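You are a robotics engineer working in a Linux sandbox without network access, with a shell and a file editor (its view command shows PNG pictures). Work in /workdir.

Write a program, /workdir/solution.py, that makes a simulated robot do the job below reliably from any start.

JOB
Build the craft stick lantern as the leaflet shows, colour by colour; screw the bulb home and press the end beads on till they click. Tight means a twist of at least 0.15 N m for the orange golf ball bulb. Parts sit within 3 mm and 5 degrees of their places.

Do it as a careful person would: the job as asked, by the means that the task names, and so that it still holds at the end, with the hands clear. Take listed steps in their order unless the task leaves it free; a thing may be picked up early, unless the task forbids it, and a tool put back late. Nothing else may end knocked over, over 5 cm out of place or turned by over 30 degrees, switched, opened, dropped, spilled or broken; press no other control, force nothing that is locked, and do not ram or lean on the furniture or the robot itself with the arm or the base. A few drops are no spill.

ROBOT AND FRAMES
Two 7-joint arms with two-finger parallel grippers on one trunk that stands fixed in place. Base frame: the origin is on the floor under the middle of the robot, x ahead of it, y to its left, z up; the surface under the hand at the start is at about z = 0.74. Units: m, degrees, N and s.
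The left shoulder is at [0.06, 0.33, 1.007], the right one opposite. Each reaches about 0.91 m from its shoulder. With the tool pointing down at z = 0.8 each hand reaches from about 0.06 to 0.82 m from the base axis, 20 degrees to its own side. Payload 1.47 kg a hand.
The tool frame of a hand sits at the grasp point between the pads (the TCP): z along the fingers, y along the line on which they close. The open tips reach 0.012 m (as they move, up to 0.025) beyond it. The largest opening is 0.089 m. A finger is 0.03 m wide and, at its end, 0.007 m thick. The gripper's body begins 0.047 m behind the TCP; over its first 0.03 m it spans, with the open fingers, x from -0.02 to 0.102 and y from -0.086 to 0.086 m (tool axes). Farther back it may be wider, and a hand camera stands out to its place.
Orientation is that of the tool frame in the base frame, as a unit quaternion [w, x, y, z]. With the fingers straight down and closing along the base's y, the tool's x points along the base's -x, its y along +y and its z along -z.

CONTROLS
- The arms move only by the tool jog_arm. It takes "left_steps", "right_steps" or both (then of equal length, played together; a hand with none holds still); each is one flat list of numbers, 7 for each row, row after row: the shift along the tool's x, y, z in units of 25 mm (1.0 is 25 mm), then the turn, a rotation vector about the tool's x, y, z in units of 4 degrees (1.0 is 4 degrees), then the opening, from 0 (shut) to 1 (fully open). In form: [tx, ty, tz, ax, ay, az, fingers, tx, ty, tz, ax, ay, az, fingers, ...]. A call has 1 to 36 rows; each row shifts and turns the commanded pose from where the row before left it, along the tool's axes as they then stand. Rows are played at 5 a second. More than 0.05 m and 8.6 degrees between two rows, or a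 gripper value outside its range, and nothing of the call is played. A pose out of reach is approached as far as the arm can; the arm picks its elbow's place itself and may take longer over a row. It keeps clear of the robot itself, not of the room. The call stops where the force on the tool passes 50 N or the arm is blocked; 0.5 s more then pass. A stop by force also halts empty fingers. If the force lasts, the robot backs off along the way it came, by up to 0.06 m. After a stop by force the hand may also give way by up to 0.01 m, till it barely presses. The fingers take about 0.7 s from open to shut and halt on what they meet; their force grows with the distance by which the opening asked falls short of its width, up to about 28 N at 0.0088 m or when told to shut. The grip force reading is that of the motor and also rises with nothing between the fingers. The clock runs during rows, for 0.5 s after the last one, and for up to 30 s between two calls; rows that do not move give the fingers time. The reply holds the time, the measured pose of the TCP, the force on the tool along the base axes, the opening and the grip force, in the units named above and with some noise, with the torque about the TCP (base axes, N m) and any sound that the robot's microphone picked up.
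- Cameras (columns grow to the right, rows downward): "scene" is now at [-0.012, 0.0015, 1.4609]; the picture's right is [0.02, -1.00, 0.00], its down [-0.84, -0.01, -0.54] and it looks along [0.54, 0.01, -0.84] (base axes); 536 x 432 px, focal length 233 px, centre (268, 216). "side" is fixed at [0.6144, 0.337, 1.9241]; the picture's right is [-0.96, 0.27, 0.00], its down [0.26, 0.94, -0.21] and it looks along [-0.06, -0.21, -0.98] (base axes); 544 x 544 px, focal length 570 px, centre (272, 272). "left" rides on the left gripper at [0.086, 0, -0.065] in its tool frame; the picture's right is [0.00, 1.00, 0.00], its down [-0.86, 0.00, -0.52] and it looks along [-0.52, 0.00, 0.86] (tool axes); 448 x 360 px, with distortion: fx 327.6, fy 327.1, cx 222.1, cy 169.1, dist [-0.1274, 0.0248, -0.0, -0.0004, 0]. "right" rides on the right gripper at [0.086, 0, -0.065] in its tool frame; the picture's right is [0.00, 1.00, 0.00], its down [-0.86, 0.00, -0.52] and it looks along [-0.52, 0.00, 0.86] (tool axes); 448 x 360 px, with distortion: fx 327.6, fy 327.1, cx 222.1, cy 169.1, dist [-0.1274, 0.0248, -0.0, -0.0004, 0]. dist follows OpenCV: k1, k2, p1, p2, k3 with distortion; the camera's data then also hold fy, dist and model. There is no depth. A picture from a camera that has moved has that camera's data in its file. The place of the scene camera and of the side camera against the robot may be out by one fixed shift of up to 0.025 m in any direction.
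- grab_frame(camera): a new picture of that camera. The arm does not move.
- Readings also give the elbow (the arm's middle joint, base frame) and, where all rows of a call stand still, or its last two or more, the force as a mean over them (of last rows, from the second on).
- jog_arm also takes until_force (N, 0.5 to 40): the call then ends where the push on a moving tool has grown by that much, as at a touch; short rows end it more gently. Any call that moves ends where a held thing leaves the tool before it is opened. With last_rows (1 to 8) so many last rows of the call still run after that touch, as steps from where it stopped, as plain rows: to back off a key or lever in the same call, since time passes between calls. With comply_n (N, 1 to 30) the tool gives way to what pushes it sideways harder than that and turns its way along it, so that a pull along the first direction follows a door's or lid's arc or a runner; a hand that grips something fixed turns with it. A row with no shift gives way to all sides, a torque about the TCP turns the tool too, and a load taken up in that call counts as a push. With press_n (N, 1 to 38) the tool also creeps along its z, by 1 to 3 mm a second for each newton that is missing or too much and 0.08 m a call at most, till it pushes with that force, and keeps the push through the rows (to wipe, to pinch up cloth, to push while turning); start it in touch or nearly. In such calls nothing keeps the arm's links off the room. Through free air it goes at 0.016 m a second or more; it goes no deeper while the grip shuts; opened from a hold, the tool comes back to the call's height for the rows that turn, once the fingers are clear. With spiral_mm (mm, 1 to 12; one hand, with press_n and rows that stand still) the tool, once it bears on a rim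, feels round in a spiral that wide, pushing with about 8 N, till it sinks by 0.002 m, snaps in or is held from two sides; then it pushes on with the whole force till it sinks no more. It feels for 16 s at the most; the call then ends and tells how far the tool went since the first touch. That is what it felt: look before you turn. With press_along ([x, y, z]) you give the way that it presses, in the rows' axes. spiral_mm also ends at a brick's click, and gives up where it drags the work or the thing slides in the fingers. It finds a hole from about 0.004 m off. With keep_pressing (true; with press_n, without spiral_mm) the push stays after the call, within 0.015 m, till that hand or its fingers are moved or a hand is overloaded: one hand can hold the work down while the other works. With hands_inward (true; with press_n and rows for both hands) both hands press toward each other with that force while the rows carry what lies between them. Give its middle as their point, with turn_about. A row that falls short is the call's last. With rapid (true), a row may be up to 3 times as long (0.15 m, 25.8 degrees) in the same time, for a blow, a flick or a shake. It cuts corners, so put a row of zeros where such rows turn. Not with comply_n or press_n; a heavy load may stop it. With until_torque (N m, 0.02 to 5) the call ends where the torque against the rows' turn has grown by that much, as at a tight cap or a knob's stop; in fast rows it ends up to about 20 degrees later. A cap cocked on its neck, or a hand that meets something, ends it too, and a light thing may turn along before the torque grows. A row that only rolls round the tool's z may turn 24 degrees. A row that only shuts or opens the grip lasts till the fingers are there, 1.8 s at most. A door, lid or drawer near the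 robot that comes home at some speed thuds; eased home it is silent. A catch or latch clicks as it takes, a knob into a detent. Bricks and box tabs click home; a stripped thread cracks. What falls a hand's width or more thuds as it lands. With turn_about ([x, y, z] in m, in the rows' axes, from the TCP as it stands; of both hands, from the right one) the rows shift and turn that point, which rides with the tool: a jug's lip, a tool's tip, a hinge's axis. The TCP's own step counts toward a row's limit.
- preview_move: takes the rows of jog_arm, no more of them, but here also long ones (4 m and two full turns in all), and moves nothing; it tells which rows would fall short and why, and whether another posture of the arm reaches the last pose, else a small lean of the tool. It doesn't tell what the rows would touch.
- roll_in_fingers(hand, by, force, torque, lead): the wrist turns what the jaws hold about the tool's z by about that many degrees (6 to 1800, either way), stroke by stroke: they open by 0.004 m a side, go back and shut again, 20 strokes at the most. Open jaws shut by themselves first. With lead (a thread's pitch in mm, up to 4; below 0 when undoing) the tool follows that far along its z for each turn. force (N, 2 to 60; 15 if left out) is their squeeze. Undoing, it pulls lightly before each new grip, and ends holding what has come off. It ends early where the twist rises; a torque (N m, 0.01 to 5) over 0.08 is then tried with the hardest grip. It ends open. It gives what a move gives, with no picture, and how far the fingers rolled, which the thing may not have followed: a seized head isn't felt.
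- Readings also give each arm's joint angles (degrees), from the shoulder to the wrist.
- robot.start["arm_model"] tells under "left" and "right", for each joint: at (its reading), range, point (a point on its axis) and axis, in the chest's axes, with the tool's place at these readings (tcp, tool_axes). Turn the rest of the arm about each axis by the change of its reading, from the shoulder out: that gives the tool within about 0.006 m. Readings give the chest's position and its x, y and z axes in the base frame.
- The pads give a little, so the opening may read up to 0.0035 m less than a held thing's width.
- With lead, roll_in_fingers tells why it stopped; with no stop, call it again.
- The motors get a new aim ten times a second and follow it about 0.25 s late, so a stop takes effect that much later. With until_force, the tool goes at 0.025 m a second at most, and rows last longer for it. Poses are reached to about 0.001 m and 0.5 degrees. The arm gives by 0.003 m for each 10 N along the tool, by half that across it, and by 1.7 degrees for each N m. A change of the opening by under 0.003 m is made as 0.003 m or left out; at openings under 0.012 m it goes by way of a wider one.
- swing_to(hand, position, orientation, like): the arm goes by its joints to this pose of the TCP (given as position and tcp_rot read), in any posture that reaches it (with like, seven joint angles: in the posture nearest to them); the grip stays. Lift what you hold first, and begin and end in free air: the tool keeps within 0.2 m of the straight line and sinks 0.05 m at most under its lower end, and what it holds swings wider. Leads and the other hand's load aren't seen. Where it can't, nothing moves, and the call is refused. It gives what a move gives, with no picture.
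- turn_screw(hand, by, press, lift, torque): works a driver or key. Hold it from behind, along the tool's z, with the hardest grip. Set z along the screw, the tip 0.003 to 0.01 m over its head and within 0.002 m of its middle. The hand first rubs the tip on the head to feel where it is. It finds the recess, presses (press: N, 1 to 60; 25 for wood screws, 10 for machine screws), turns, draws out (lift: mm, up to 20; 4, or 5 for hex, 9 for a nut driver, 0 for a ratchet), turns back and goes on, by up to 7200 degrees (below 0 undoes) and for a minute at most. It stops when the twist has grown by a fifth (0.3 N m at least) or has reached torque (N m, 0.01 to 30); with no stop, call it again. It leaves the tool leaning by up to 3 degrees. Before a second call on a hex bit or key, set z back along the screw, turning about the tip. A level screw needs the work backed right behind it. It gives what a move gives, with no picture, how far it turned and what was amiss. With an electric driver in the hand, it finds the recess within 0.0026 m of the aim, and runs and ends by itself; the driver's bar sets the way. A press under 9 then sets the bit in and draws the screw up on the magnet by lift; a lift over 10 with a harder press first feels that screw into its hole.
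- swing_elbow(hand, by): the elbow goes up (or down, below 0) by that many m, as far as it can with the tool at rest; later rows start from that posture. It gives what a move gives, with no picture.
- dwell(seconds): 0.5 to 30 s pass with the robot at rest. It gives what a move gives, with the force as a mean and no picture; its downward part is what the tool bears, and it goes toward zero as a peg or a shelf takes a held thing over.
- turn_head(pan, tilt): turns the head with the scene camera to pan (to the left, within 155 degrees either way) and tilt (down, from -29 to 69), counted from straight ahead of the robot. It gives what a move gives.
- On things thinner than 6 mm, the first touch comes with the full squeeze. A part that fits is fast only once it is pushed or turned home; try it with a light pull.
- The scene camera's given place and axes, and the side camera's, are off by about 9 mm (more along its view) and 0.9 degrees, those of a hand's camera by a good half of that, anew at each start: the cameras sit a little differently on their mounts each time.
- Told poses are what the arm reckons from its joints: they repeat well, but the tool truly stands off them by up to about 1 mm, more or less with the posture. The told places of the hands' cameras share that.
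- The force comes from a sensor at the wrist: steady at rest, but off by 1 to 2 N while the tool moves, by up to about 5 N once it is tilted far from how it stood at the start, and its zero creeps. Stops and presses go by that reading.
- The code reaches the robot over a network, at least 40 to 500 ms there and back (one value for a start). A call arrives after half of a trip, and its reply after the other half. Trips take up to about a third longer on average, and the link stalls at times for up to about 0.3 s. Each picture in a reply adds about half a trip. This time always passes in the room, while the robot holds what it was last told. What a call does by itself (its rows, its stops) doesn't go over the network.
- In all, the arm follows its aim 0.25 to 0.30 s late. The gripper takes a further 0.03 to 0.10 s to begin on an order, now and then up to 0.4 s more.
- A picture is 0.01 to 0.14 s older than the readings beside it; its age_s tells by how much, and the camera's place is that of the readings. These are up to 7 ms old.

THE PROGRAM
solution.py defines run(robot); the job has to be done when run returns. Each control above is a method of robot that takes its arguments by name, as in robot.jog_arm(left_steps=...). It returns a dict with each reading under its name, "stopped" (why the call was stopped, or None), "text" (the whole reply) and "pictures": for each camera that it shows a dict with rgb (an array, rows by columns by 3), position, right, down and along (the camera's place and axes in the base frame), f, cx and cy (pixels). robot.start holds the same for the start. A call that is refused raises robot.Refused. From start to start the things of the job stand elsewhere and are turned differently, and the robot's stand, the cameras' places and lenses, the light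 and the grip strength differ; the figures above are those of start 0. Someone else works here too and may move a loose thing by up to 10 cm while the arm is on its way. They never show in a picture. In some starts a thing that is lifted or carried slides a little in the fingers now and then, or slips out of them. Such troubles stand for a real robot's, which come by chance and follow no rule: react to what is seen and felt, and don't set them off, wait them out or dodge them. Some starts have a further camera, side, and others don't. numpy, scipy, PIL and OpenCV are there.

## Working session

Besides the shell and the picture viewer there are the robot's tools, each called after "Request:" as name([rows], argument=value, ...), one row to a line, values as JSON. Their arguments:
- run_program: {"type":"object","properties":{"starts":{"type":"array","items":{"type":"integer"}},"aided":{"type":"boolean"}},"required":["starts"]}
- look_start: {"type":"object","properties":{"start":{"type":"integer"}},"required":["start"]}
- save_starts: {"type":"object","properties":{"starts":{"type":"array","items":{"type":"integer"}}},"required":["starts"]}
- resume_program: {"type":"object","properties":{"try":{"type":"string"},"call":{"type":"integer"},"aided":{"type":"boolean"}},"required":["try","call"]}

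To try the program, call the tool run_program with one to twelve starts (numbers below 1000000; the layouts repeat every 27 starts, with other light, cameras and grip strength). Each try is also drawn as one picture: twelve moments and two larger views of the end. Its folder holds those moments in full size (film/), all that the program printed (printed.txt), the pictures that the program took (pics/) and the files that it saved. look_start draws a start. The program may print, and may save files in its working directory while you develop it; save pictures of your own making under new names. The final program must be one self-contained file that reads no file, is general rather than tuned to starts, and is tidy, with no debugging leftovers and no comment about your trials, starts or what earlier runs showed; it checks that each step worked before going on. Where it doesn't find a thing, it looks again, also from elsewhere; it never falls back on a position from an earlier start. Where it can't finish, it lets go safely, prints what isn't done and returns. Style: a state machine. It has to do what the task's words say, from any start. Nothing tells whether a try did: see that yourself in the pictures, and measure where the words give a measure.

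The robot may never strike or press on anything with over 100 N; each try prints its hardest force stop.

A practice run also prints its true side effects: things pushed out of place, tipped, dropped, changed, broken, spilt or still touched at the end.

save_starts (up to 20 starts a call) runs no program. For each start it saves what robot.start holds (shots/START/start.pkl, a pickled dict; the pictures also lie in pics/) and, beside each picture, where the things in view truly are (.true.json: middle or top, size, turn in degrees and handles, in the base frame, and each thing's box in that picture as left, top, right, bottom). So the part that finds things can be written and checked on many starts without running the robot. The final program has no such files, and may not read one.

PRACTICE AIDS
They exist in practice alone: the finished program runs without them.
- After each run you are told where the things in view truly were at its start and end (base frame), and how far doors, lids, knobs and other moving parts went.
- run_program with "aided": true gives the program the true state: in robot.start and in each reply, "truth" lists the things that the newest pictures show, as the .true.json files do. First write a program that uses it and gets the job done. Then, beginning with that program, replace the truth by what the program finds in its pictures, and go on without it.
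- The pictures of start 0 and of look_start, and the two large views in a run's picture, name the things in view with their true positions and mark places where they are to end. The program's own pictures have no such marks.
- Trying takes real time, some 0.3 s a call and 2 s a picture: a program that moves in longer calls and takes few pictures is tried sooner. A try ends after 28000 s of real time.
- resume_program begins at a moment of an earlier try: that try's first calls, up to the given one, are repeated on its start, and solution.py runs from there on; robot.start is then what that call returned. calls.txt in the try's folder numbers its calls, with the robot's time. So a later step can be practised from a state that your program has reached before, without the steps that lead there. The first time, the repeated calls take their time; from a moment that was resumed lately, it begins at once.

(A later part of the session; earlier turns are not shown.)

```bash
cd /workdir && cat src/a_geom.py src/b_arm.py src/c_models.py
```

```text
import re
from collections import namedtuple
from copy import copy
from functools import lru_cache
from itertools import product

import cv2
import numpy as np
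from scipy import ndimage
from scipy.optimize import least_squares
from scipy.spatial import cKDTree
from scipy.spatial.transform import Rotation

# ---------------------------------------------------------------- poses (4 x 4 matrices, m and degrees)

UP = np.array([0.0, 0.0, 1.0])


def pose(p=(0, 0, 0), R=None):
    T = np.eye(4)
    T[:3, 3] = p
    if R is not None:
        T[:3, :3] = R
    return T


def shift(x=0.0, y=0.0, z=0.0):
    return pose((x, y, z))


def turn(axis, degrees):
    return pose(R=Rotation.from_euler(axis, degrees, degrees=True).as_matrix())


def twist(v):
    """The pose for a shift v[:3] and a rotation vector v[3:] (radians)."""
    return pose(v[:3], cv2.Rodrigues(np.asarray(v[3:], float))[0])


def inv(T):
    return pose(-T[:3, :3].T @ T[:3, 3], T[:3, :3].T)


def apply(T, points):
    return np.asarray(points) @ T[:3, :3].T + T[:3, 3]


def rotvec(T):
    return Rotation.from_matrix(T[:3, :3]).as_rotvec()


def apart(A, B):
    """Distance and angle between two poses."""
    return norm(A[:3, 3] - B[:3, 3]), np.degrees(norm(rotvec(inv(A) @ B)))


def norm(v):
    return np.linalg.norm(v, axis=-1)


def unit(v):
    return v / np.maximum(norm(v), 1e-12)[..., None]


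def heading(v):
    return np.degrees(np.arctan2(v[1], v[0]))


def wrap(degrees, period=360):
    return (degrees + period / 2) % period - period / 2


def frame_from(p, z, x):
    """The pose at p whose z axis is z and whose x axis is as near to x as can be."""
    z = unit(np.asarray(z, float))
    x = unit(x - z * np.dot(x, z))
    return pose(p, np.column_stack([x, np.cross(z, x), z]))


def hand_down(p, yaw, pitch=0.0, roll=0.0):
    """Fingers down with the camera on the side of heading yaw; pitch swings the fingers to that side."""
    return pose(p) @ turn("z", yaw) @ turn("x", 180) @ turn("y", pitch) @ turn("x", roll)


# ---------------------------------------------------------------- the arms

MAX_GAP = 0.089


class Trouble(Exception):
    """A step did not work; the state machine decides what follows."""


class OutOfReach(Trouble):
    """No pose or path was found; nothing has moved."""


class Kinematics:
    """Finds elbow-up postures of one arm for many tool poses at once."""

    def __init__(self, model, chest):
        self.at = np.radians(model["at"])
        self.range = np.array(model["range"], float)
        self.points = apply(chest, model["point"])
        self.axes = unit(np.array(model["axis"]) @ chest[:3, :3].T)
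        self.tool = chest @ pose(model["tcp"], np.array(model["tool_axes"]).T)
        self.crosses = [np.cross(np.eye(3), axis) for axis in self.axes]
        self.shoulder = self.points[0]

    def forward(self, q):
        """Tool poses, and the joints' points and axes, for postures q (n x 7, radians)."""
        R, t = np.tile(np.eye(3), (len(q), 1, 1)), np.zeros((len(q), 3))
        points, axes = [], []
        for j, K in enumerate(self.crosses):
            points.append(R @ self.points[j] + t)
            axes.append(R @ self.axes[j])
            a = (q[:, j] - self.at[j])[:, None, None]
            R = R @ (np.eye(3) + np.sin(a) * K + (1 - np.cos(a)) * (K @ K))
            t = points[-1] - R @ self.points[j]
        T = np.tile(np.eye(4), (len(q), 1, 1))
        T[:, :3, :3], T[:, :3, 3] = R, t
        return T @ self.tool, np.stack(points, 1), np.stack(axes, 1)

    def forearm(self, q):
        """Points along the middle of the forearm and the wrist, for postures in degrees."""
        tool, points, _ = self.forward(np.radians(q))
        joints = [points[:, 3], points[:, 5], tool[:, :3, 3] - 0.25 * tool[:, :3, 2]]
        return np.concatenate([np.linspace(a, b, 8, axis=1) for a, b in zip(joints, joints[1:])], 1)

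    def solve(self, poses):
        """Postures (degrees) for the poses, and how awkward each is (infinite if out of reach)."""
        T = np.array(poses).reshape(-1, 4, 4)
        wrist = T[:, :3, 3] - 0.25 * T[:, :3, 2] - self.shoulder
        q, cost = np.zeros((len(T), 7)), np.full(len(T), np.inf)
        near = (norm(wrist) > 0.15) & (norm(wrist) < 0.75)
        if near.any():
            q[near], cost[near] = self.converge(T[near], wrist[near])
        return q, cost

    def converge(self, T, wrist):
        q = np.tile(np.radians([0, 15, 0, 100, 0, 55, 0]), (len(T), 1))
        q[:, 0] = np.arctan2(wrist[:, 1], wrist[:, 0]) * np.sign(self.axes[0, 2])
        tool, _, axes = self.forward(q)
        q[:, 6] = np.arctan2(np.sum(np.cross(tool[:, :3, 0], T[:, :3, 0]) * axes[:, 6], 1),
                             np.sum(tool[:, :3, 0] * T[:, :3, 0], 1))
        straight = np.array([0, 0, 1.0, 0, 0.35, 0, 0])
        for i in range(20):
            tool, points, axes = self.forward(q)
            p = tool[:, :3, 3]
            spin = np.cross(tool[:, :3, :3], T[:, :3, :3], axis=1).sum(2) / 2
            error = np.hstack([T[:, :3, 3] - p, 0.3 * spin])
            J = np.concatenate([np.cross(axes, p[:, None] - points), 0.3 * axes], 2)
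            pull = straight * (2e-3 if i < 10 else 2e-5)
            H = J @ J.transpose(0, 2, 1) + np.diag(pull + (2e-3 if i < 10 else 1e-4))
            step = np.linalg.solve(H, J @ error[..., None] - (pull * q)[..., None])[..., 0]
            q += step / np.maximum(1, np.abs(step).max(1, keepdims=True) / 0.4)
            q[:, 3] = np.clip(q[:, 3], np.radians(20), np.radians(170))
        q = np.degrees(q)
        q[:, 6] = wrap(q[:, 6])
        margin = np.minimum(q - self.range[:, 0], self.range[:, 1] - q).min(1)
        ok = (np.abs(tool - T).max((1, 2)) < 0.003) & (margin > 12)
        ok &= (q[:, 3] > 32) & (q[:, 3] < 152) & (np.abs(q[:, 4]) < 130)
        cost = (np.maximum(0, 55 - q[:, 3]) / 15) ** 2 + (np.maximum(0, q[:, 3] - 138) / 10) ** 2
        cost += (np.maximum(0, np.abs(q[:, 6]) - 110) / 40) ** 2 + (q[:, 2] / 40) ** 2 + (q[:, 4] / 90) ** 2
        cost += (np.maximum(0, 18 - np.abs(q[:, 5])) / 18) ** 2
        return q, np.where(ok, cost, np.inf)


class Arm:
    """One arm: keeps its commanded pose and turns poses into rows."""

    def __init__(self, robot, name):
        start = robot.start
        self.robot, self.name = robot, name
        self.side = 1 if name == "left" else -1
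        chest = pose(start["chest position"], np.array(start["chest axes"]).T)
        self.kin = Kinematics(start["arm_model"][name], chest)
        self.reply = start
        self.aim = self.tool
        self.opening = MAX_GAP
        self.mount_error = np.eye(4)
        self.parked = False
        self.held = self.grasp = None     # the part in the fingers, in the tool's axes, and how it was taken
        self.clicked = False
        self.barred = []                  # poses that the arm did not get to

    def read(self, what):
        return np.array(self.reply[f"{self.name}_{what}"], float)

    @property
    def tool(self):
        w, x, y, z = self.read("tcp_rot")
        return pose(self.read("position"), Rotation.from_quat([x, y, z, w]).as_matrix())

    @property
    def joints(self):
        return self.read("joint angles")

    @property
    def gap(self):
        return float(self.read("finger_gap"))

    def call(self, control, **arguments):
        try:
            self.reply = getattr(self.robot, control)(**arguments)
        except self.robot.Refused as refusal:
            raise Trouble(f"{control} was refused: {refusal}")
        self.clicked |= bool(re.search(r"heard:.*(snap|click)", self.reply["text"]))
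        return self.reply

    def rows_to(self, A, B, step, angle):
        distance, degrees = apart(A, B)
        n = max(1, int(np.ceil(max(distance / step, degrees / angle) - 1e-6)))
        spin = rotvec(inv(A) @ B) / n
        along = A[:3, :3].T @ (B[:3, 3] - A[:3, 3]) / n
        rows = []
        for _ in range(n):
            rows.append([*(along / 0.025), *(np.degrees(spin) / 4), self.opening / MAX_GAP])
            along = cv2.Rodrigues(spin)[0].T @ along
        return rows

    def move(self, *poses, step=0.03, angle=8.0, opening=None, rest=0, **options):
        """Go straight through the poses; False if the arm was stopped or fell short."""
        if opening is not None:
            self.opening = float(np.clip(opening, 0, MAX_GAP))
        rows, path = [], [self.aim]
        for T in poses:
            rows += self.rows_to(path[-1], T, step, angle)
            path.append(T)
        rows += [[0] * 6 + [self.opening / MAX_GAP]] * rest
        for i in range(0, len(rows), 36):
            steps = [float(v) for row in rows[i:i + 36] for v in row]
            if self.call("jog_arm", **{self.name + "_steps": steps}, **options)["stopped"]:
                break
        distance, degrees = apart(self.tool, path[-1])
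        arrived = not self.reply["stopped"] and distance < 0.006 and degrees < 2.5
        self.aim = path[-1] if arrived and "press_n" not in options else self.halted_at(path)
        return arrived

    def halted_at(self, path):
        """The commanded pose after a halt: on the path, as far along it as the tool got."""
        tool = self.tool
        for A, B in list(zip(path, path[1:]))[-1:]:
            line = B[:3, 3] - A[:3, 3]
            if norm(line) > 0.002 and apart(A, B)[1] < 0.1:
                T = pose(A[:3, 3] + unit(line) * np.dot(unit(line), tool[:3, 3] - A[:3, 3]), A[:3, :3])
                if apart(T, tool)[0] < 0.002:
                    return T
        return tool

    def go(self, T, **options):
        """A straight move that has to arrive."""
        if np.any(np.greater(apart(self.aim, T), (1e-5, 1e-3))) and not self.move(T, **options):
            raise Trouble(f"the {self.name} hand did not get through: {self.reply['stopped'] or 'out of reach'}")

    def settle(self):
        self.move(rest=1)
        if np.any(np.greater(apart(self.aim, self.tool), (0.0015, 0.9))) and norm(self.read("contact_force")) < 6:
            self.aim = self.tool

    def grip(self, opening):
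        if abs(opening - self.opening) > 1e-4:
            self.move(opening=opening, rest=1)

    def swing(self, goal, posture):
        """Goes by the joints, in legs so short that the arm keeps its sort of posture."""
        legs = int(np.abs(posture - self.joints).max() / 100) + 1
        postures = np.linspace(self.joints, posture, 1 + 8 * legs)
        tools = [*self.kin.forward(np.radians(postures[:-1]))[0], goal]
        for k in range(8, len(tools), 8):
            x, y, z, w = Rotation.from_matrix(tools[k][:3, :3]).as_quat().tolist()
            try:
                self.call("swing_to", hand=self.name, position=tools[k][:3, 3].tolist(), orientation=[w, x, y, z],
                          like=postures[k].tolist())
            except Trouble:
                self.move(*tools[k - 7:k + 1])
            self.aim = tools[k]
            if self.reply["stopped"] or apart(self.tool, self.aim)[0] > 0.01:
                self.aim = self.tool
                self.barred.append(goal)
                raise Trouble(f"the {self.name} arm did not get through: {self.reply['stopped'] or 'out of reach'}")


# ---------------------------------------------------------------- shapes of the kit and of the hand

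PITCH = 0.060          # half the distance between two posts
LAYER = 0.015          # height of a slat with its feet
PLATE_TOP = 0.028
SOCKET_TOP = 0.080
POST_TOP = 0.145
GLOBE = 0.0515         # from the bulb's tip to the middle of its globe
CORNERS = np.array([(1, 1), (-1, 1), (-1, -1), (1, -1)]) * PITCH


class Piece:
    """A convex piece of a model, given by its corner points. weight is the say its outline has in a fit."""

    def __init__(self, points, colour="black", weight=1.0):
        self.points, self.colour, self.weight = np.array(points, float), colour, weight
        self.middle = (self.points.min(0) + self.points.max(0)) / 2

    def placed(self, T, share=1.0):
        return Piece(apply(T, self.points), self.colour, self.weight * share)

    def spans(self, xy):
        return np.all((self.points[:, :2].min(0) < xy) & (xy < self.points[:, :2].max(0)))


def lathe(profile, x=0.0, y=0.0, n=28):
    """Points of a round body from its (radius, height) pairs."""
    a = np.linspace(0, 2 * np.pi, n, endpoint=False)
    return np.vstack([np.column_stack([x + r * np.cos(a), y + r * np.sin(a), np.full(n, z)]) for r, z in profile])


def stick(low, high, half=0.0745, width=0.018):
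    ring = [(width / 2, low), (width / 2, high)]
    return np.vstack([lathe(ring, x=end * (half - width / 2)) for end in (-1, 1)])


def corners(box):
    (x0, x1), (y0, y1), (z0, z1) = box
    return [(x, y, z) for x in (x0, x1) for y in (y0, y1) for z in (z0, z1)]


def foot_pieces(x, y, top):
    return [Piece(lathe([(0.008, 0), (0.008, 0.013)], x, y), "foot", 0.2),
            Piece(lathe([(0.0036, top + 0.0001)], x, y), "hole", 2.0),
            Piece(lathe([(0.0035, -0.0001)], x, y), "hole", 0.5)]


def slat_model(colour):
    return [Piece(stick(0.0135, LAYER), colour, 0.5)] + foot_pieces(-PITCH, 0, LAYER) + foot_pieces(PITCH, 0, LAYER)


def frame_model():
    pieces = [Piece(stick(0.044, 0.050, 0.075), "cream")]
    for side in (-PITCH, PITCH):
        pieces += [Piece(apply(shift(x=side) @ turn("z", 90), stick(0.013, 0.015)), "cream"),
                   Piece(apply(shift(y=side), stick(0.015, 0.017)), "cream"),
                   Piece(lathe([(0.006, 0.015), (0.006, 0.044)], side), "foot", 0.3)]
    return pieces + [piece for x, y in CORNERS for piece in foot_pieces(x, y, 0.017)]


def bulb_model():
    a = np.radians(np.linspace(-20, 90, 13))
    globe = list(zip(0.0222 * np.cos(a), GLOBE + 0.0222 * np.sin(a)))
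    return [Piece(lathe([(0.005, 0.0005), (0.011, 0.005)]), "black", 0.1),
            Piece(lathe([(0.0127, 0.005), (0.0127, 0.0245)]), "metal", 0.5),
            Piece(lathe([(0.0126, 0.0245)] + globe, n=40), "orange")]


def bead_model():
    profile = [(0.0079, 0), (0.0092, 0.003), (0.0093, 0.012), (0.0083, 0.0149), (0.0045, 0.0173), (0.001, 0.018)]
    return [Piece(lathe(profile), "blue")]


def base_model(stacked=(PLATE_TOP,) * 4):
    """The base; of each post only what stands out above the height to which it is stacked."""
    square = (-0.08, 0.08), (-0.08, 0.08)
    pieces = [Piece(corners((*square, (0.002, PLATE_TOP - 0.001))), "rim", 0.1),
              Piece(corners((*square, (PLATE_TOP - 0.001, PLATE_TOP - 0.001))), "brown", 0.3),
              Piece(lathe([(0.030, PLATE_TOP), (0.030, 0.046), (0.026, 0.050)]), "china", 0.3),
              Piece(lathe([(0.021, 0.050), (0.021, SOCKET_TOP)]), "white", 0.3),
              Piece(lathe([(0.0152, SOCKET_TOP + 0.0001)]), "hole", 0.5)]
    for (x, y), height in zip(CORNERS, stacked):
        if height < POST_TOP:
            shaft = [(0.0029, height), (0.0029, POST_TOP - 0.0013), (0.0017, POST_TOP)]
            pieces.append(Piece(lathe(shaft, x, y, 16), "post", 2.0))
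    return pieces


def tip_reach(gap):
    """How far the fingertips stand beyond the TCP; they swing on links."""
    return 0.012 + 0.055 * (np.sqrt(1 - ((gap / 2 - 0.009) / 0.055) ** 2) - 0.7644)


def finger_boxes(gap):
    g, tip = gap / 2, tip_reach(gap)
    half = [((-0.015, 0.015), (g, g + 0.007), (tip - 0.010, tip)),
            ((-0.016, 0.016), (g, g + 0.012), (tip - 0.045, tip - 0.010)),
            ((-0.012, 0.012), (g, g + 0.026), (tip - 0.062, tip - 0.045))]
    return half + [(x, (-y[1], -y[0]), z) for x, y, z in half]


def body_boxes(gap):
    """Knuckles, gripper body, wrist and camera."""
    return [((-0.014, 0.014), (-gap / 2 - 0.045, gap / 2 + 0.045), (-0.062, -0.038)),
            ((-0.025, 0.025), (-0.05, 0.05), (-0.07, -0.047)),
            ((-0.038, 0.038), (-0.05, 0.05), (-0.16, -0.07)),
            ((-0.056, -0.038), (-0.02, 0.02), (-0.112, -0.073)),
            ((-0.05, 0.05), (-0.05, 0.05), (-0.3, -0.16)),
            ((0.068, 0.102), (-0.015, 0.015), (-0.085, -0.048)),
            ((0.038, 0.095), (-0.015, 0.015), (-0.16, -0.085))]


def shell(boxes, spacing):
    """Points all over the faces of boxes."""
    points = []
    for box in boxes:
        axes = [np.linspace(low, high, int(np.ceil((high - low) / spacing)) + 1) for low, high in box]
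        lattice = np.stack(np.meshgrid(*axes), -1).reshape(-1, 3)
        points.append(lattice[np.isclose(lattice[..., None], box).any((1, 2))])
    return np.vstack(points)


@lru_cache
def hand_points(gap):
    """Points on the fingers and on the rest of the hand."""
    return shell(finger_boxes(gap), 0.008), shell(body_boxes(gap), 0.018)
```

```bash
cd /workdir && cat src/h_plan.py src/i_crew.py
```

```text
# ---------------------------------------------------------------- planning: costs of poses, routes of parts, paths

HOVER = 0.05           # a hand comes down on a part from this far above its grasp
MARGINS = (0.006, 0.003)       # the room on each side of a part between open fingers
REGRASP = 6            # the cost of changing the grasp once

Choice = namedtuple("Choice", "cost arm tool opening grasp goal")


def spread(poses, points):
    """The points as they stand at each of the poses."""
    poses = np.asarray(poses, np.float32)
    return points.astype(np.float32) @ poses[:, :3, :3].transpose(0, 2, 1) + poses[:, None, :3, 3]


def lifted(poses, by):
    poses = np.array(poses)
    poses[..., 2, 3] += by
    return poses


def crowding(terrain, tools, opening, may_lift=0.0):
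    """The cost of being near things for a hand at these poses, and the lift (up to may_lift) that helps."""
    cost, lift = np.full(len(tools), np.inf), np.zeros(len(tools))
    rows = np.flatnonzero(tools[:, 2, 2] < -0.35)
    hand = hand_points(round(opening, 3))
    backs = np.abs(hand[0][:, 1]) > opening / 2 + 0.005
    for chunk in np.array_split(rows, len(rows) // 500 + 1) if len(rows) else ():
        fingers, body = (spread(tools[chunk], points) for points in hand)
        tight = np.maximum(terrain.sunk(fingers, 0.002) + 0.001, terrain.sunk(body, 0.006) + 0.003)
        wide = np.maximum(terrain.sunk(fingers[:, backs], 0.008), terrain.sunk(body, 0.012) + 0.004)
        lift[chunk] = np.clip(np.maximum(tight + 0.001, wide * (may_lift > 0.02)), 0, may_lift)
        tight, wide = tight - lift[chunk], wide - lift[chunk]
        doubt = sum(ramp(terrain.under(terrain.doubt, points), 0, 0.03).sum(1) for points in (fingers, body))
        cost[chunk] = np.where(tight > 0.005, np.inf, 30 * ramp(tight, 0, 0.005)) + 1.5 * ramp(wide, 0, 0.006)
        cost[chunk] += np.minimum(doubt / 8, 20)
    return cost, lift


def strain(terrain, arm, tools, cost, rise=HOVER):
    """The cost with that of the arm's posture added, at the poses and higher by rise."""
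    cost, rise = cost.copy(), np.broadcast_to(rise, len(tools))
    for height in (0 * rise, rise):
        rows = np.flatnonzero(np.isfinite(cost))
        if len(rows):
            q, awkward = arm.kin.solve(lifted(tools[rows], height[rows]))
            forearm = arm.kin.forearm(q)
            clear = (terrain.sunk(forearm, 0.055) < -0.055) & clear_of_other(arm, forearm)
            cost[rows] += np.where(clear, awkward / 2, np.inf)
    for T in arm.barred:
        cost[(norm(tools[:, :3, 3] - T[:3, 3]) < 0.12) & (np.sum(tools[:, :3, :3] * T[:3, :3], (1, 2)) > 2.9)] += 8
    return cost


def parking(side):
    return hand_down((0.43, 0.35 * side, TABLE + 0.56), 0, 55)


def clear_of_other(arm, forearm):
    """Whether the forearm keeps away from the other hand where that is parked."""
    hand = apply(parking(-arm.side), np.linspace(0, -0.25, 4)[:, None] * UP)
    return norm(forearm[:, :, None] - hand).min((1, 2)) > 0.21


class Routes:
    """The cheapest ways for a part of a kind from where it lies to one of the places (in the base's axes).

    If no grasp serves for both ends, the part is put down and taken anew, or given to the other hand.
    """

    def __init__(self, world, arms, kind, places, base=None):
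        self.world, self.arms, self.kind, self.places = world, arms, kind, places
        self.base = world.base if base is None else base
        self.terrain = Terrain(world)
        self.rests, self.from_rest = [], None
        self.to_go = {arm: np.array([self.mount(arm, grasp).cost for grasp in kind.grasps]) for arm in arms}

    def mount(self, arm, grasp):
        """The best way to bring the held part home: tool is the lowest pose that the hand can go down to."""
        best = Choice(np.inf, arm, None, grasp.width + 0.008, grasp, None)
        for place in self.places if grasp.exact else ():
            twins = np.array(self.kind.twins(place))
            entry = self.kind.mouth - place[2, 3]
            tools = self.base @ twins @ grasp.tool
            cost, lift = crowding(self.terrain, tools, best.opening, entry - self.kind.engage)
            cost = strain(self.terrain, arm, lifted(tools, lift), cost + 20 * lift, entry - lift + 0.025)
            k = cost.argmin()
            if cost[k] < best.cost:
                best = best._replace(cost=cost[k], tool=lifted(tools[k], lift[k]), goal=twins[k])
        return best

    def access(self, poses, grasp, margin, arms, may_lift, tilts=(0,)):
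        """For parts at the poses: each arm's cost of the grasp, with the hand's pose."""
        about = [pose(self.kind.anchor) @ turn("y", tilt) @ pose(-self.kind.anchor) for tilt in tilts]
        ways = [[twin @ tilt for twin in self.kind.twins(T) for tilt in about] for T in poses]
        tools = np.concatenate(ways) @ grasp.tool
        cost, lift = crowding(self.terrain, tools, grasp.width + 2 * margin, may_lift)
        cost += np.resize(np.abs(tilts), len(cost)) / 8 + 300 * lift + 300 * (MARGINS[0] - margin)
        tools = lifted(tools, lift)
        ends = np.cumsum([len(way) for way in ways])
        found = {}
        for arm in arms:
            total = strain(self.terrain, arm, tools, cost)
            rows = [start + total[start:end].argmin() for start, end in zip([0, *ends], ends)]
            found[arm] = total[rows], tools[rows]
        return found

    def release(self, grasp, arms):
        return self.access(self.rests, grasp, 0.004, arms, self.kind.release_drop, self.kind.release_tilts)

    def deepen(self):
        """Takes in the routes with up to three changes of grasp."""
        if self.from_rest is not None:
            return
        kind, arms = self.kind, self.arms
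        radius = min(kind.size / 2 + 0.02, 0.095)
        spots = self.terrain.benches(radius, self.base[:3, 3], [arm.kin.shoulder for arm in arms])
        self.rests = [pose(spot) @ rest for spot in spots for rest in kind.rests()]
        self.from_rest = np.zeros(0)
        for arm, other in (arms, arms[::-1]):
            self.to_go[arm] = np.minimum(self.to_go[arm], [self.hand_over(arm, other, g).cost for g in kind.grasps])
        if not self.rests:
            return
        taking = [self.access(self.rests, grasp, MARGINS[0], arms, kind.give) for grasp in kind.grasps]
        putting = [self.release(grasp, arms) for grasp in kind.grasps]
        for _ in range(3):
            self.from_rest = np.min([take[arm][0] + grasp.cost + self.to_go[arm][k] for arm in arms
                                     for k, (grasp, take) in enumerate(zip(kind.grasps, taking))], 0)
            for arm in arms:
                by_rest = [np.min(put[arm][0] + self.from_rest) + REGRASP for put in putting]
                self.to_go[arm] = np.minimum(self.to_go[arm], by_rest)

    def set_down(self, arm, grasp):
        """The best way to put the held part down for another grasp."""
        if not self.rests:
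            return Choice(np.inf, arm, None, 0, grasp, None)
        cost, tools = self.release(grasp, [arm])[arm]
        k = np.argmin(cost + self.from_rest)
        return Choice(cost[k] + self.from_rest[k] + REGRASP, arm, tools[k], grasp.width + 0.01, grasp, self.rests[k])

    def hand_over(self, giver, taker, held):
        """The best way for the other hand to take a slat that is held from below or from the side."""
        best = Choice(np.inf, taker, None, 0, held, None)
        if not isinstance(self.kind, Slat) or held.tool[2, 2] < -0.5:
            return best
        giving = cKDTree(apply(held.tool, np.vstack(hand_points(round(held.width + 0.012, 3)))))
        air = np.array([pose((x, 0, self.world.table + 0.3)) @ turn("z", yaw) @ turn("x", roll) @ turn("y", pitch)
                        for x in (0.42, 0.52) for yaw in range(0, 360, 30) for roll in range(0, 360, 30)
                        for pitch in (0, -45, 45)])

        def reach(arm, tools, cost):
            cost = np.where((tools[:, 1, 2] * arm.side < -0.4) & (tools[:, 2, 2] < 0.3), cost, np.inf)
            return strain(self.terrain, arm, tools, cost, 0.0)

        given = reach(giver, air @ held.tool, np.zeros(len(air)))
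        for grasp, twin in product(self.kind.grasps, self.kind.twins(np.eye(4))):
            tool, opening = twin @ grasp.tool, grasp.width + 0.016
            if grasp.exact and giving.query(apply(tool, np.vstack(hand_points(round(opening, 3)))))[0].min() > 0.009:
                cost = reach(taker, air @ tool, given) + grasp.cost + self.mount(taker, grasp).cost + REGRASP
                k = cost.argmin()
                if cost[k] < best.cost:
                    best = Choice(cost[k], taker, air[k] @ tool, opening, grasp, air[k])
        return best

    def pick(self, part, failed=()):
        """The best way to take a loose part; failed holds the hand's poses of earlier tries."""
        best = Choice(np.inf, None, None, 0, None, None)
        for (k, grasp), margin in product(enumerate(self.kind.grasps), MARGINS):
            arms = [arm for arm in self.arms if grasp.cost + self.to_go[arm][k] < best.cost]
            found = self.access([part.pose], grasp, margin, arms, self.kind.give) if arms else {}
            for arm, (cost, tools) in found.items():
                cost = cost[0] + grasp.cost + self.to_go[arm][k] + arm.parked * 0.5
                cost += sum(4 * (np.less(apart(T, tools[0]), (0.01, 18))).all() for T in failed)
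                if cost < best.cost:
                    best = Choice(cost, arm, tools[0], grasp.width + 2 * margin, grasp, None)
        return best


def press_pose(terrain, arms, centre, radius):
    """The best (arm, pose) for shut fingers to bear on a ball from above."""
    tools = np.array([hand_down(centre, yaw, pitch) @ shift(z=-radius - tip_reach(0))
                      for pitch in range(0, 41, 8) for yaw in range(0, 360, 15)])
    cost = crowding(terrain, lifted(tools, 0.008), 0.0)[0] + 30 * (1 + tools[:, 2, 2])
    return cheapest([strain(terrain, arm, tools, cost, 0.03) + arm.parked for arm in arms], arms, tools)


def screwing_pose(terrain, arms, centre):
    """The best (arm, pose) to turn the bulb from, with the wrist free to roll either way."""
    tools = np.array([hand_down(centre, yaw) @ shift(z=0.018 - tip_reach(0.045)) for yaw in range(0, 360, 15)])
    return cheapest([strain(terrain, arm, tools, np.abs(arm.kin.solve(tools)[0][:, 6]) / 60) + arm.parked / 2
                     for arm in arms], arms, tools)


def cheapest(costs, arms, tools):
    if not np.isfinite(np.min(costs)):
        raise OutOfReach("no hand can get there")
    arm, k = np.unravel_index(np.argmin(costs), np.shape(costs))
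    return arms[arm], tools[k]


def viewpoint(terrain, arms, target, distance, earlier):
    """The best (arm, pose) for a clear look at the target, from elsewhere than the earlier pictures."""
    directions = [UP] + [apply(turn("z", azimuth) @ turn("y", tilt), UP)
                         for tilt in (20, 40) for azimuth in range(0, 360, 30)]
    tools, cost = [], []
    for direction in directions:
        eye = target + distance * direction
        blocked = terrain.sunk(np.linspace(target + 0.05 * direction, eye, 40), 0.012) > 0
        angles = [np.degrees(np.arccos(min(1, np.dot(direction, unit(shot.eye - target))))) for shot in earlier]
        price = 30 * blocked + sum(max(0, 50 - angle) ** 2 / 150 for angle in angles)
        price += 0 if earlier else 8 * (1 - direction[2])
        for roll in range(0, 360, 30):
            tools.append(frame_from(eye, -direction, np.array([0, 1.0, 0])) @ turn("z", roll) @ inv(MOUNT))
            cost.append(price + 2 * (1 + tools[-1][2, 2]))
    tools = np.array(tools)
    clear = terrain.sunk(spread(tools, np.vstack(hand_points(0.07))), 0.03) < -0.035
    cost = np.where(clear & (tools[:, 2, 2] < -0.3), cost, np.inf)
    return cheapest([strain(terrain, arm, tools, cost, 0.0) + np.abs(arm.kin.solve(tools)[0] - arm.joints).max(1) / 60
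                     + 2 * arm.parked for arm in arms], arms, tools)


def path(terrain, arm, goal, cloud):
    """A way for a hand with this cloud of points: up to a first pose, a swing to a second, down to the goal."""
    def ladder(T):
        back = unit((arm.kin.shoulder - T[:3, 3]) * (1, 1, 0))
        rungs = [(rise + pull / 2, pose(UP * rise + back * pull) @ T)
                 for rise in (0, 0.03, 0.06, 0.1, 0.14, 0.19, 0.25) for pull in (0, 0.6 * rise, 0.6 * rise + 0.06)]
        q, awkward = arm.kin.solve([rung for _, rung in rungs])
        depth = max(0, terrain.sunk(apply(T, cloud), 0.004)) + 0.001
        for (price, rung), posture, extra in zip(rungs, q, awkward):
            line = [pose(p, T[:3, :3]) for p in np.linspace(T[:3, 3], rung[:3, 3], 8)]
            if np.isfinite(extra) and terrain.sunk(spread(line, cloud), 0.004).max() < depth:
                yield price + extra / 100, rung, posture

    now = arm.kin.solve([arm.aim])[0][0]
    starts = [(price, T, arm.joints + q - now) for price, T, q in ladder(arm.aim)] or [(0, arm.aim, arm.joints)]
    for start, end in sorted(product(starts, ladder(goal)), key=lambda pair: pair[0][0] + pair[1][0]):
        postures = np.linspace(start[2], end[2], 6 + int(np.abs(end[2] - start[2]).max() / 3))
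        tools = arm.kin.forward(np.radians(postures))[0]
        if (terrain.sunk(spread(tools, cloud), 0.025).max() < -0.015
                and terrain.sunk(arm.kin.forearm(postures), 0.055).max() < -0.065):
            return start[1], end[1], end[2]
    raise OutOfReach(f"there is no clear way for the {arm.name} arm")


# ---------------------------------------------------------------- moving about and looking

class Crew:
    """Both arms at work in the world: one is out while the other waits high up on its own side."""

    def __init__(self, robot, world):
        self.robot, self.world = robot, world
        self.left, self.right = self.arms = [Arm(robot, name) for name in ("left", "right")]

    def other(self, arm):
        return self.left if arm is self.right else self.right

    @staticmethod
    def cloud(arm):
        """Points on the hand and on what it holds."""
        gap = arm.grasp.width if arm.held else arm.opening
        return np.vstack([*hand_points(round(gap, 3))] + ([apply(arm.held.pose, arm.held.kind.hull)] if arm.held else []))

    def travel(self, arm, goal, alone=True):
        """Takes the hand to the goal, clear of everything known."""
        if alone:
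            self.park(self.other(arm))
        terrain, cloud = Terrain(self.world), self.cloud(arm)
        distance, degrees = apart(arm.aim, goal)
        line = [pose(p, T[:3, :3]) for p in np.linspace(arm.aim[:3, 3], goal[:3, 3], 12) for T in (arm.aim, goal)]
        arm.parked = False
        if distance > 0.12 or degrees > 8 or terrain.sunk(spread(line, cloud), 0.004).max() > -0.002:
            first, second, posture = path(terrain, arm, goal, cloud)
            arm.go(first)
            arm.swing(second, posture)
        arm.go(goal, step=0.02)

    def park(self, arm):
        if not arm.parked:
            self.travel(arm, parking(arm.side), alone=False)
            arm.parked = True

    def rise(self, arm, height=HOVER):
        """Straight up, as far as the arm reaches."""
        goals = [lifted(arm.aim, part * height) for part in (1, 0.7, 0.4)]
        reachable = [T for T, cost in zip(goals, arm.kin.solve(goals)[1]) if np.isfinite(cost)]
        arm.go((reachable or goals)[0], step=0.012)

    def look(self, arm):
        arm.settle()
        picture = self.robot.grab_frame(camera=arm.name)["pictures"][arm.name]
        return Shot(picture, arm.tool[:3, 3], arm.gap, arm.mount_error)

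    def look_from(self, arm, tool):
        self.travel(arm, tool)
        return self.look(arm)

    def look_at(self, target, distance, earlier=()):
        """A picture of the target by whichever empty hand has the better view."""
        arms = [arm for arm in self.arms if not arm.held]
        arm, tool = viewpoint(Terrain(self.world), arms, target, distance, earlier)
        arm.grip(max(arm.opening, 0.07))
        return self.look_from(arm, tool)

    @staticmethod
    def gripping(arm):
        return -0.0045 < arm.gap - arm.grasp.width < 0.003

    def look_in_hand(self, arm):
        """Measures how the held part sits in the fingers; gives the picture of all else."""
        shot, kind = self.look(arm), arm.held.kind
        if arm.gap < arm.grasp.width / 2 - 0.002:
            raise Trouble(f"the {kind.name} is not in the fingers")
        fit = Fit([shot], kind.model, shot.tool @ arm.held.pose, kind.slack_in_hand)
        if fit.support < 0.8:
            pads = shift(z=tip_reach(arm.grasp.width) - 0.01)
            slides = [pads @ shift(x, 0, z) @ turn("y", angle) @ inv(pads) for x in (0, -0.007, 0.007)
                      for z in (0, 0.005) for angle in (0, -7, 7, -15, 15, -25, 25, -40, 40, -60, 60)]
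            others = (Fit([shot], kind.model, shot.tool @ slide @ arm.held.pose, kind.slack_in_hand) for slide in slides)
            better = max(others, key=lambda other: other.score)
            fit = better if better.score > 1.15 * fit.score else fit
        if fit.share(kind.colour) < 0.5:
            raise Trouble(f"the {kind.name} does not show in the fingers")
        arm.held.pose = inv(shot.tool) @ fit.pose
        return shot.without(arm.held.moved(shot.tool).pieces())

    def let_go(self, arm, opening):
        arm.grip(opening)
        arm.held = None
```

```bash
cd /workdir && cat src/f_kinds.py src/g_world.py
```

```text
# ---------------------------------------------------------------- how each kind of part is found, held and put down

# tool: the hand's pose in the part's axes; exact: whether the part can be mounted from this grasp
Grasp = namedtuple("Grasp", "tool width cost exact")


def grasp(at, pitch, width, depth, cost, exact=False, aside=0.0, lean=0.0):
    """The hand comes from the z side of at; the pads meet its origin depth from their tips, aside from their middle."""
    tool = at @ hand_down((0, 0, 0), 0, pitch, lean) @ shift(-aside, 0, depth - tip_reach(width))
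    return Grasp(tool, width, cost, exact)


def stick_grasp(at, pitch, cost, exact=False, room=0.011, width=0.018, lean=0.0):
    """A grasp on a flat stick, as deep as the room under it allows."""
    a = np.radians(abs(pitch))
    depth = min(0.012, (room - 0.015 * np.sin(a) - 0.022 * np.sin(np.radians(abs(lean)))) / np.cos(a))
    return grasp(at, pitch, width, max(depth, 0.002), cost + (pitch / 25) ** 2 + (pitch < 0) * 0.3, exact, lean=lean)


class Kind:
    """What parts of one sort have in common. Their axes: z up when mounted, origin in the middle underneath."""

    round = False
    count = 4
    looks = 2                 # close pictures that it takes to tell how a part lies
    mouth = POST_TOP          # the height over the base's foot at which it meets what it goes on
    engage = 0.020            # how far beyond that it has to be before it may be let go
    joints = [(0, 0, 0)]      # its points that meet the mouth
    push = 7                  # the force with which it is fed on
    give = 0.004              # how much shallower a grasp may be where the floor is near
    release_tilts = (0,)
    release_drop = 0.004

    def __init__(self, name, colour, model, anchor):
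        self.name, self.colour, self.model, self.anchor = name, colour, model, UP * anchor
        self.hull = shell([list(zip(piece.points.min(0), piece.points.max(0))) for piece in model
                           if piece.colour != "hole"], 0.015)
        self.size = np.ptp(self.hull, axis=0).max()
        self.grasps = self.list_grasps()

    def find(self, shot, table):
        """Fits of the parts of this kind that a picture shows."""
        fits = [self.identify([shot], point, yaw, table) for point, yaw in self.spots(shot, table)]
        return sorted(filter(self.believes, fits), key=lambda fit: -fit.score)

    def identify(self, shots, point, yaw, table, *known):
        """The best fit among the ways in which a part can lie at the point."""
        ray = shots[0].project(point)
        guesses = [pose(shots[0].on_level(ray, table + height)) @ turn("z", yaw) @ way @ pose(-self.anchor)
                   for height, way in self.ways()]
        return max((self.fit(shots, T) for T in [*known, *guesses]), key=self.merit)

    def fit(self, shots, T):
        """The fit of a part that lies about as T says; a round one that is nearly on end stands plumb."""
        if self.round and abs(T[2, 2]) > 0.96:
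            plumb = frame_from(apply(T, self.anchor), UP * T[2, 2], T[:3, 0]) @ pose(-self.anchor)
            return Fit(shots, self.model, plumb, (*self.slack[:3], 0.3, 0.3, 1))
        return Fit(shots, self.model, T, self.slack)

    def merit(self, fit):
        return fit.score + 0.06 * (fit.pose[2, 2] > 0.9)

    def twins(self, T, step=15):
        """The poses in which the part takes up the same room as at T."""
        if not self.round:
            return [T, T @ turn("z", 180)]
        if abs(T[2, 2]) < 0.95:
            T, step = frame_from(T[:3, 3], T[:3, 2], UP), 180
        return [T @ turn("z", spin) for spin in range(0, 360, step)]

    def rests(self):
        """The ways to put it down on a floor at z = 0."""
        return [turn("z", yaw) for yaw in range(0, 180, 30)]


class Slat(Kind):
    joints = [(-PITCH, 0, 0), (PITCH, 0, 0)]
    slack = (0.005, 0.005, 0.005, 2, 4, 4)
    slack_in_hand = (0.003, 0.002, 0.002, 2, 4, 2)

    def __init__(self, colour):
        super().__init__(f"{colour} slat", colour, slat_model(colour), 0.014)

    def spots(self, shot, table):
        plan = Plan(shot, shot.colours[self.colour], table + 0.018)
        return plan.matches(stick_distance, 0.075, range(0, 180, 5), 0.25, 8, seen=0.7)

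    def ways(self):
        return [(0.020, np.eye(4)), (0.005, turn("x", 180)), (0.013, turn("x", 95)), (0.013, turn("x", -95))]

    def believes(self, fit):
        return (fit.seen > 50 and fit.share(self.colour) > 0.6 and fit.share("hole", 1) > 0.4
                and fit.support > 0.55 and fit.score > 0.2)

    def list_grasps(self):
        pitches = range(-30, 31, 10)
        grasps = [stick_grasp(shift(-0.006, 0, 0.014), pitch, 0, True) for pitch in pitches]
        grasps += [stick_grasp(shift(x, 0, 0.014), pitch, 1 + abs(lean) / 6, lean=lean)
                   for x in (-0.05, -0.028, 0.015, 0.045) for pitch in pitches for lean in (0, -12, 12)]
        grasps += [stick_grasp(shift(x, 0, 0.006) @ turn("x", 180), pitch, x > 0, room=0.0045, width=0.016)
                   for x in (-PITCH, PITCH) for pitch in (0, -15, 15, 30)]
        grasps += [stick_grasp(shift(x, 0, 0.014) @ turn("x", roll), pitch, x > 0, room=0.005, width=0.002)
                   for x in (-0.034, 0.034) for roll in (-90, 90) for pitch in (0, -15, 15, 30)]
        return grasps


class Frame(Kind):
    count = 1
    joints = [(x, y, 0) for x, y in CORNERS]
    slack = (0.005, 0.005, 0.005, 3, 3, 4)
    slack_in_hand = (0.003, 0.003, 0.002, 3, 4, 2)

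    def __init__(self):
        super().__init__("handle frame", "cream", frame_model(), 0.016)

    def spots(self, shot, table):
        def distance(x, y):
            return np.minimum(stick_distance(x, np.abs(y) - PITCH), stick_distance(y, np.abs(x) - PITCH))

        return Plan(shot, shot.colours["cream"], table + 0.021).matches(distance, 0.1, range(0, 90, 4), 0.25, 2, 0.7)

    def ways(self):
        return [(0.021, np.eye(4)), (0.021, turn("z", 90))]

    def believes(self, fit):
        return fit.seen > 150 and fit.support > 0.5 and fit.share("hole") > 0.4

    def list_grasps(self):
        grasps = [stick_grasp(shift(x, 0, 0.047), pitch, abs(x) * 30, True, room=0.024)
                  for x in (0, -0.025) for pitch in range(-20, 51, 10)]
        sticks = [shift(x, y, 0.016) for x in (-0.025, 0) for y in (-PITCH, PITCH)]
        sticks += [turn("z", 90) @ shift(x, y, 0.014) for x in (-0.031, 0.028) for y in (-PITCH, PITCH)]
        return grasps + [stick_grasp(at, pitch, 1, room=0.012) for at in sticks for pitch in range(0, 51, 10)]


class Bulb(Kind):
    round = True
    count = 1
    looks = 3
    mouth = SOCKET_TOP
    engage = 0.014
    push = 10
    slack = (0.005, 0.005, 0.005, 7, 7, 1)
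    slack_in_hand = (0.002, 0.002, 0.002, 2, 4, 1)

    def __init__(self):
        super().__init__("bulb", "orange", bulb_model(), GLOBE)

    def spots(self, shot, table):
        return [(point, 0) for point in round_blobs(shot, "bright orange", 0.0225, table + 0.04)]

    def ways(self):
        return [(0.008 + GLOBE, np.eye(4))] + [(0.027, turn("z", yaw) @ turn("y", 78)) for yaw in range(0, 360, 24)]

    def believes(self, fit):
        return fit.seen > 20 and fit.share("orange") > 0.6

    def list_grasps(self):
        return [grasp(shift(z=GLOBE), angle, 0.045, 0.018 if abs(angle) < 20 else 0.012, min(abs(angle), 60) / 25,
                      abs(angle) <= 50) for angle in range(-120, 121, 10)]

    def rests(self):
        return [shift(z=0.0225) @ turn("z", yaw) @ turn("y", 75) @ shift(z=-GLOBE) for yaw in range(0, 360, 30)]


class Bead(Kind):
    round = True
    looks = 3
    engage = 0.006
    push = 5
    slack = (0.004, 0.004, 0.004, 6, 1, 1)
    slack_in_hand = (0.0005, 0.001, 0.0005, 1, 2, 1)
    give = 0.001
    release_tilts = (0, -15, 15)
    release_drop = 0.008

    def __init__(self):
        super().__init__("bead", "blue", bead_model(), 0.009)

    def spots(self, shot, table):
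        return [(point, 0) for point in round_blobs(shot, "blue", 0.0095, table + 0.014)]

    def ways(self):
        lying = [turn("z", yaw) @ turn("y", 90) for yaw in range(0, 360, 30)]
        return [(0.014, way) for way in [np.eye(4), turn("x", 180)] + lying]

    def believes(self, fit):
        return fit.support > 0.4

    def merit(self, fit):
        """The outline tells the axis; the dark hole tells which end is which."""
        merit = fit.score + 0.02 * (fit.pose[2, 2] > 0.9)
        for shot, (z, sign) in product(fit.shots, ((0, -1), (0.017, 1))):
            facing = sign * np.dot(unit(shot.eye - fit.pose[:3, 3]), fit.pose[:3, 2])
            hole, rim = (apply(fit.pose, lathe([(r, z), (r + 0.001, z)])) for r in (0.0016, 0.0052))
            if facing > 0.2 and shot.shows(hole).all():
                inner, outer = (sample(shot.smooth[..., 2], shot.project(ring)[None]).mean() for ring in (hole, rim))
                merit += sign * 0.2 * min(facing, 0.6) * np.clip(inner / max(outer, 1) - 0.8, -0.3, 0.1)
        return merit

    def list_grasps(self):
        return [grasp(shift(z=0.008), angle, 0.019, 0.0045, abs(aside) * 100 + min(abs(angle), 40) / 30,
                      abs(angle) <= 30, aside)
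                for angle in range(-170, 181, 10) for aside in (0, -0.006, 0.006, -0.0105, 0.0105)]

    def rests(self):
        lying = [shift(z=0.0095) @ turn("z", yaw) @ turn("y", 90) @ shift(z=-0.009) for yaw in range(0, 360, 30)]
        return [np.eye(4)] + lying


SLATS = {colour: Slat(colour) for colour in ("green", "yellow", "red")}
FRAME, BULB, BEAD = Frame(), Bulb(), Bead()


class Part:
    def __init__(self, kind, T):
        self.kind, self.pose = kind, T

    @property
    def middle(self):
        return apply(self.pose, self.kind.anchor)

    def pieces(self, share=1.0):
        return [piece.placed(self.pose, share) for piece in self.kind.model]

    def moved(self, T):
        return Part(self.kind, T @ self.pose)

    def identify(self, shots, table):
        return self.kind.identify(shots, self.middle, heading(self.pose[:3, 0]), table, self.pose)


# ---------------------------------------------------------------- what is where

WALLS = (0.56, 0.63)   # the hands keep within this, ahead of the lantern and to its left
ORIGIN, GRID = np.array([0.1, -0.8]), (550, 800)
CELLS = ORIGIN + CELL * np.moveaxis(np.indices(GRID), 0, -1)
KINDS = (*SLATS.values(), FRAME, BULB, BEAD)


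def disc(radius):
    size = 2 * int(round(radius / CELL)) + 1
    return cv2.getStructuringElement(cv2.MORPH_ELLIPSE, (size, size))


def heights(pieces):
    """A map of the pieces' tops."""
    tops = np.zeros(GRID, np.float32)
    for piece in sorted(pieces, key=lambda piece: piece.points[:, 2].max()):
        outline = cv2.convexHull(np.round((piece.points[:, 1::-1] - ORIGIN[::-1]) / CELL * 16).astype(np.int32))
        cv2.fillConvexPoly(tops, outline, float(piece.points[:, 2].max()), shift=4)
    return tops


class World:
    """All that the pictures have told: the ground, the leaflet, the loose parts and the lantern."""

    def __init__(self):
        self.table = TABLE
        self.leaflet = None
        self.base = None
        self.built = []           # in the base's axes
        self.parts = []
        self.surveyed = False
        self.votes = np.zeros((3, *GRID), np.float32)    # bare table, board, something else

    def lantern(self):
        """The lantern as built so far, in the base's axes."""
        pieces = [piece for part in self.built for piece in part.pieces(0.2)
                  if piece.colour not in ("hole", "metal", "black")]
        stacked = [max([PLATE_TOP] + [piece.points[:, 2].max() for piece in pieces if piece.spans(corner)])
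                   for corner in CORNERS]
        return base_model(stacked) + pieces

    def lantern_in_place(self):
        return [] if self.base is None else [piece.placed(self.base) for piece in self.lantern()]

    def fit_base(self, shots, guess, slack=0.003, reaches=(6, 4, 3, 2.5, 2)):
        """The lantern fitted from a guess, or None if its posts don't show there."""
        level = pose((*guess[:2, 3], self.table)) @ turn("z", heading(guess[:3, 0]))
        fit = Fit(shots, self.lantern(), level, (slack, slack, 0.001, 0.1, 0.1, 600 * slack), reaches)
        return fit if fit.support > 0.45 and fit.share("post", 1) > 0.5 else None

    def fit_mounted(self, shots, kind, place):
        """The pose (in the base's axes) of a part at its place or higher on its posts, or None."""
        above = [piece for piece in self.lantern_in_place() if piece.colour in ("post", "orange")]
        shots = shots if kind.round else [shot.without(above, 3) for shot in shots]
        slack = (0.003, 0.003, 0.004, 5, 5, 1) if kind is BULB else (0.001, 0.001, 0.004, 2, 3, 1)
        fit = Fit(shots, kind.model, self.base @ place, slack)
        if fit.share(kind.colour) < 0.75:
            tilts = (0,) if kind.round else (0, -6, 6)
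            guesses = [place @ shift(z=z) @ turn("y", tilt) for tilt in tilts
                       for z in np.arange(0, kind.mouth - place[2, 3] - 0.002, 0.006)]
            fit = max((Fit(shots, kind.model, self.base @ T, slack) for T in guesses), key=lambda fit: fit.score)
        seat = inv(self.base) @ fit.pose
        return seat if fit.share(kind.colour) > 0.55 and norm((seat - place)[:2, 3]) < 0.005 else None

    def find_base(self, shot):
        """Looks for the lantern anywhere in a picture."""
        guesses = plate_spots(shot, self.table)
        if self.built:
            globe = self.table + self.built[0].middle[2]
            guesses += [pose(point) @ turn("z", yaw) for point in round_blobs(shot, "bright orange", 0.0225, globe)
                        for yaw in range(0, 90, 9)]
        if self.base is not None:
            turns = [wrap(heading(T[:3, 0]) - heading(self.base[:3, 0]), 90) for T in guesses]
            guesses = [self.base] + [pose(T[:3, 3], self.base[:3, :3]) @ turn("z", a) for T, a in zip(guesses, turns)]
        fits = [self.fit_base([shot], T, 0.008, (10, 7, 5, 3, 2.5, 2)) for T in guesses]
        return max((fit for fit in fits if fit and fit.seen > 150), key=lambda fit: fit.score, default=None)

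    def behind_leaflet(self, points):
        sheet, width, _ = self.leaflet
        foot = frame_from(sheet[:3, 3], UP, sheet[:3, 0])
        local = apply(inv(foot), points)
        return np.where(np.abs(local[..., 0]) < width / 2, local[..., 1], -1)

    def observe(self, shot):
        """Brings the loose parts and the ground up to date with a picture."""
        shot = shot.without(self.lantern_in_place(), 9)
        for part in list(self.parts):
            if shot.shows(apply(part.pose, part.kind.hull)).mean() > 0.8:
                fit = part.kind.fit([shot], part.pose)
                if part.pose[2, 2] < 0.9 or not part.kind.believes(fit):
                    fit = part.identify([shot], self.table)
                if part.kind.believes(fit):
                    part.pose = fit.pose
                else:
                    self.parts.remove(part)
        for kind in KINDS:
            if sum(part.kind is kind for part in self.built) < kind.count:
                for fit in kind.find(shot.without(self.loose_pieces()), self.table):
                    self.add(Part(kind, fit.pose))
        self.paint(shot.without(self.loose_pieces()))
        self.votes[2][cv2.dilate(heights(self.loose_pieces()), disc(0.005)) > 0] = 0

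    def loose_pieces(self):
        return [piece for part in self.parts for piece in part.pieces()]

    def add(self, part):
        same = any(other.kind is part.kind and norm(other.middle - part.middle) < 0.012 for other in self.parts)
        printed = self.leaflet and self.behind_leaflet(part.middle) > 0.005
        if not same and not printed and -0.01 < part.middle[2] - self.table < 0.09:
            self.parts.append(part)

    def paint(self, shot):
        low, high = (np.clip((shot.eye[:2] + d - ORIGIN) / CELL, 0, GRID).astype(int) for d in (-0.36, 0.36))
        box = np.s_[low[0]:high[0], low[1]:high[1]]
        points = np.dstack([CELLS[box], np.full(CELLS[box].shape[:2], self.table + BOARD)])
        seen, pixels = shot.shows(points), shot.project(points)
        weight = seen * (shot.eye[2] - self.table) ** 2 / norm(points - shot.eye) ** 4
        colours = shot.colours
        for votes, image in zip(self.votes, (colours["grey"], colours["board"],
                                             colours["coloured"] * (1 - colours["board"]))):
            votes[box] = votes[box] * (1 - 0.3 * seen) + weight * sample(image.astype(np.float32), pixels)


class Terrain:
    """The world as a map of heights."""

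    def __init__(self, world):
        self.table = world.table
        votes = np.stack([cv2.blur(layer, (3, 3)) for layer in world.votes])
        self.seen = votes.sum(0) > 0.5
        other = self.seen & (votes.argmax(0) == 2)
        self.other = cv2.morphologyEx(other.astype(np.uint8), cv2.MORPH_OPEN, disc(0.002)) > 0
        nearest = ndimage.distance_transform_edt(~self.seen | other, return_distances=False, return_indices=True)
        board = (votes[1] > votes[0])[tuple(nearest)].astype(np.uint8)
        self.board = cv2.morphologyEx(board, cv2.MORPH_OPEN, disc(0.012)) > 0
        self.floor = (self.table + BOARD * self.board).astype(np.float32)
        self.height = np.maximum(self.floor, heights(world.loose_pieces() + world.lantern_in_place()))
        if not world.surveyed:
            self.height[:] = self.table + POST_TOP + np.clip(CELLS[..., 0] - 0.8, 0, 0.15)
        if world.base is not None:
            self.height[np.any(CELLS - world.base[:2, 3] > WALLS, -1)] = 2.0
        if world.leaflet:
            sheet, _, top = world.leaflet
            depth = world.behind_leaflet(np.dstack([CELLS, self.floor]))
            slope = np.minimum(depth / norm(sheet[:2, 1]), top) * sheet[2, 1]
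            self.height = np.maximum(self.height, self.table + slope.astype(np.float32))
        self.doubt = cv2.dilate(self.other.astype(np.float32), disc(0.004)) * (self.table + 0.045)
        self.maps = {}

    def grown(self, margin):
        """The heights with everything wider by the margin; wide margins take in the things of unknown shape."""
        if margin not in self.maps:
            surface = np.maximum(self.height, self.doubt) if margin > 0.02 else self.height
            self.maps[margin] = cv2.dilate(surface, disc(margin))
        return self.maps[margin]

    @staticmethod
    def under(surface, points):
        """How far under a map's surface the points are."""
        cells = np.clip(np.rint((points[..., :2] - ORIGIN.astype(np.float32)) / CELL).astype(np.int32), 0,
                        np.array(GRID, np.int32) - 1)
        return surface[cells[..., 0], cells[..., 1]] - points[..., 2]

    def sunk(self, points, margin):
        """How far each cloud of points has to rise to be clear of things that are wider by the margin."""
        return self.under(self.grown(margin), points).max(-1)

    def benches(self, radius, lantern, shoulders):
        """Free and level places round the lantern to put a part down, within easy reach."""
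        edge = cv2.morphologyEx(self.board.astype(np.uint8), cv2.MORPH_GRADIENT, disc(0.002)) > 0
        room = ndimage.distance_transform_edt(self.seen & ~self.other & ~edge & (self.height <= self.floor)) * CELL
        near_work = np.all(np.abs(CELLS - lantern[:2]) < (0.16, 0.33), -1)
        off = [np.abs(norm(CELLS - shoulder[:2]) - 0.56) for shoulder in shoulders]
        spots = []
        for awkward in off + off + [np.maximum(*off)]:
            merit = np.where(near_work & (room > radius), np.minimum(room, 0.11) - 0.5 * awkward, -np.inf)
            for spot in spots:
                merit[norm(CELLS - spot[:2]) < 0.07] = -np.inf
            cell = np.unravel_index(merit.argmax(), GRID)
            if np.isfinite(merit[cell]):
                spots.append(np.append(CELLS[cell], self.floor[cell]))
        return spots
```

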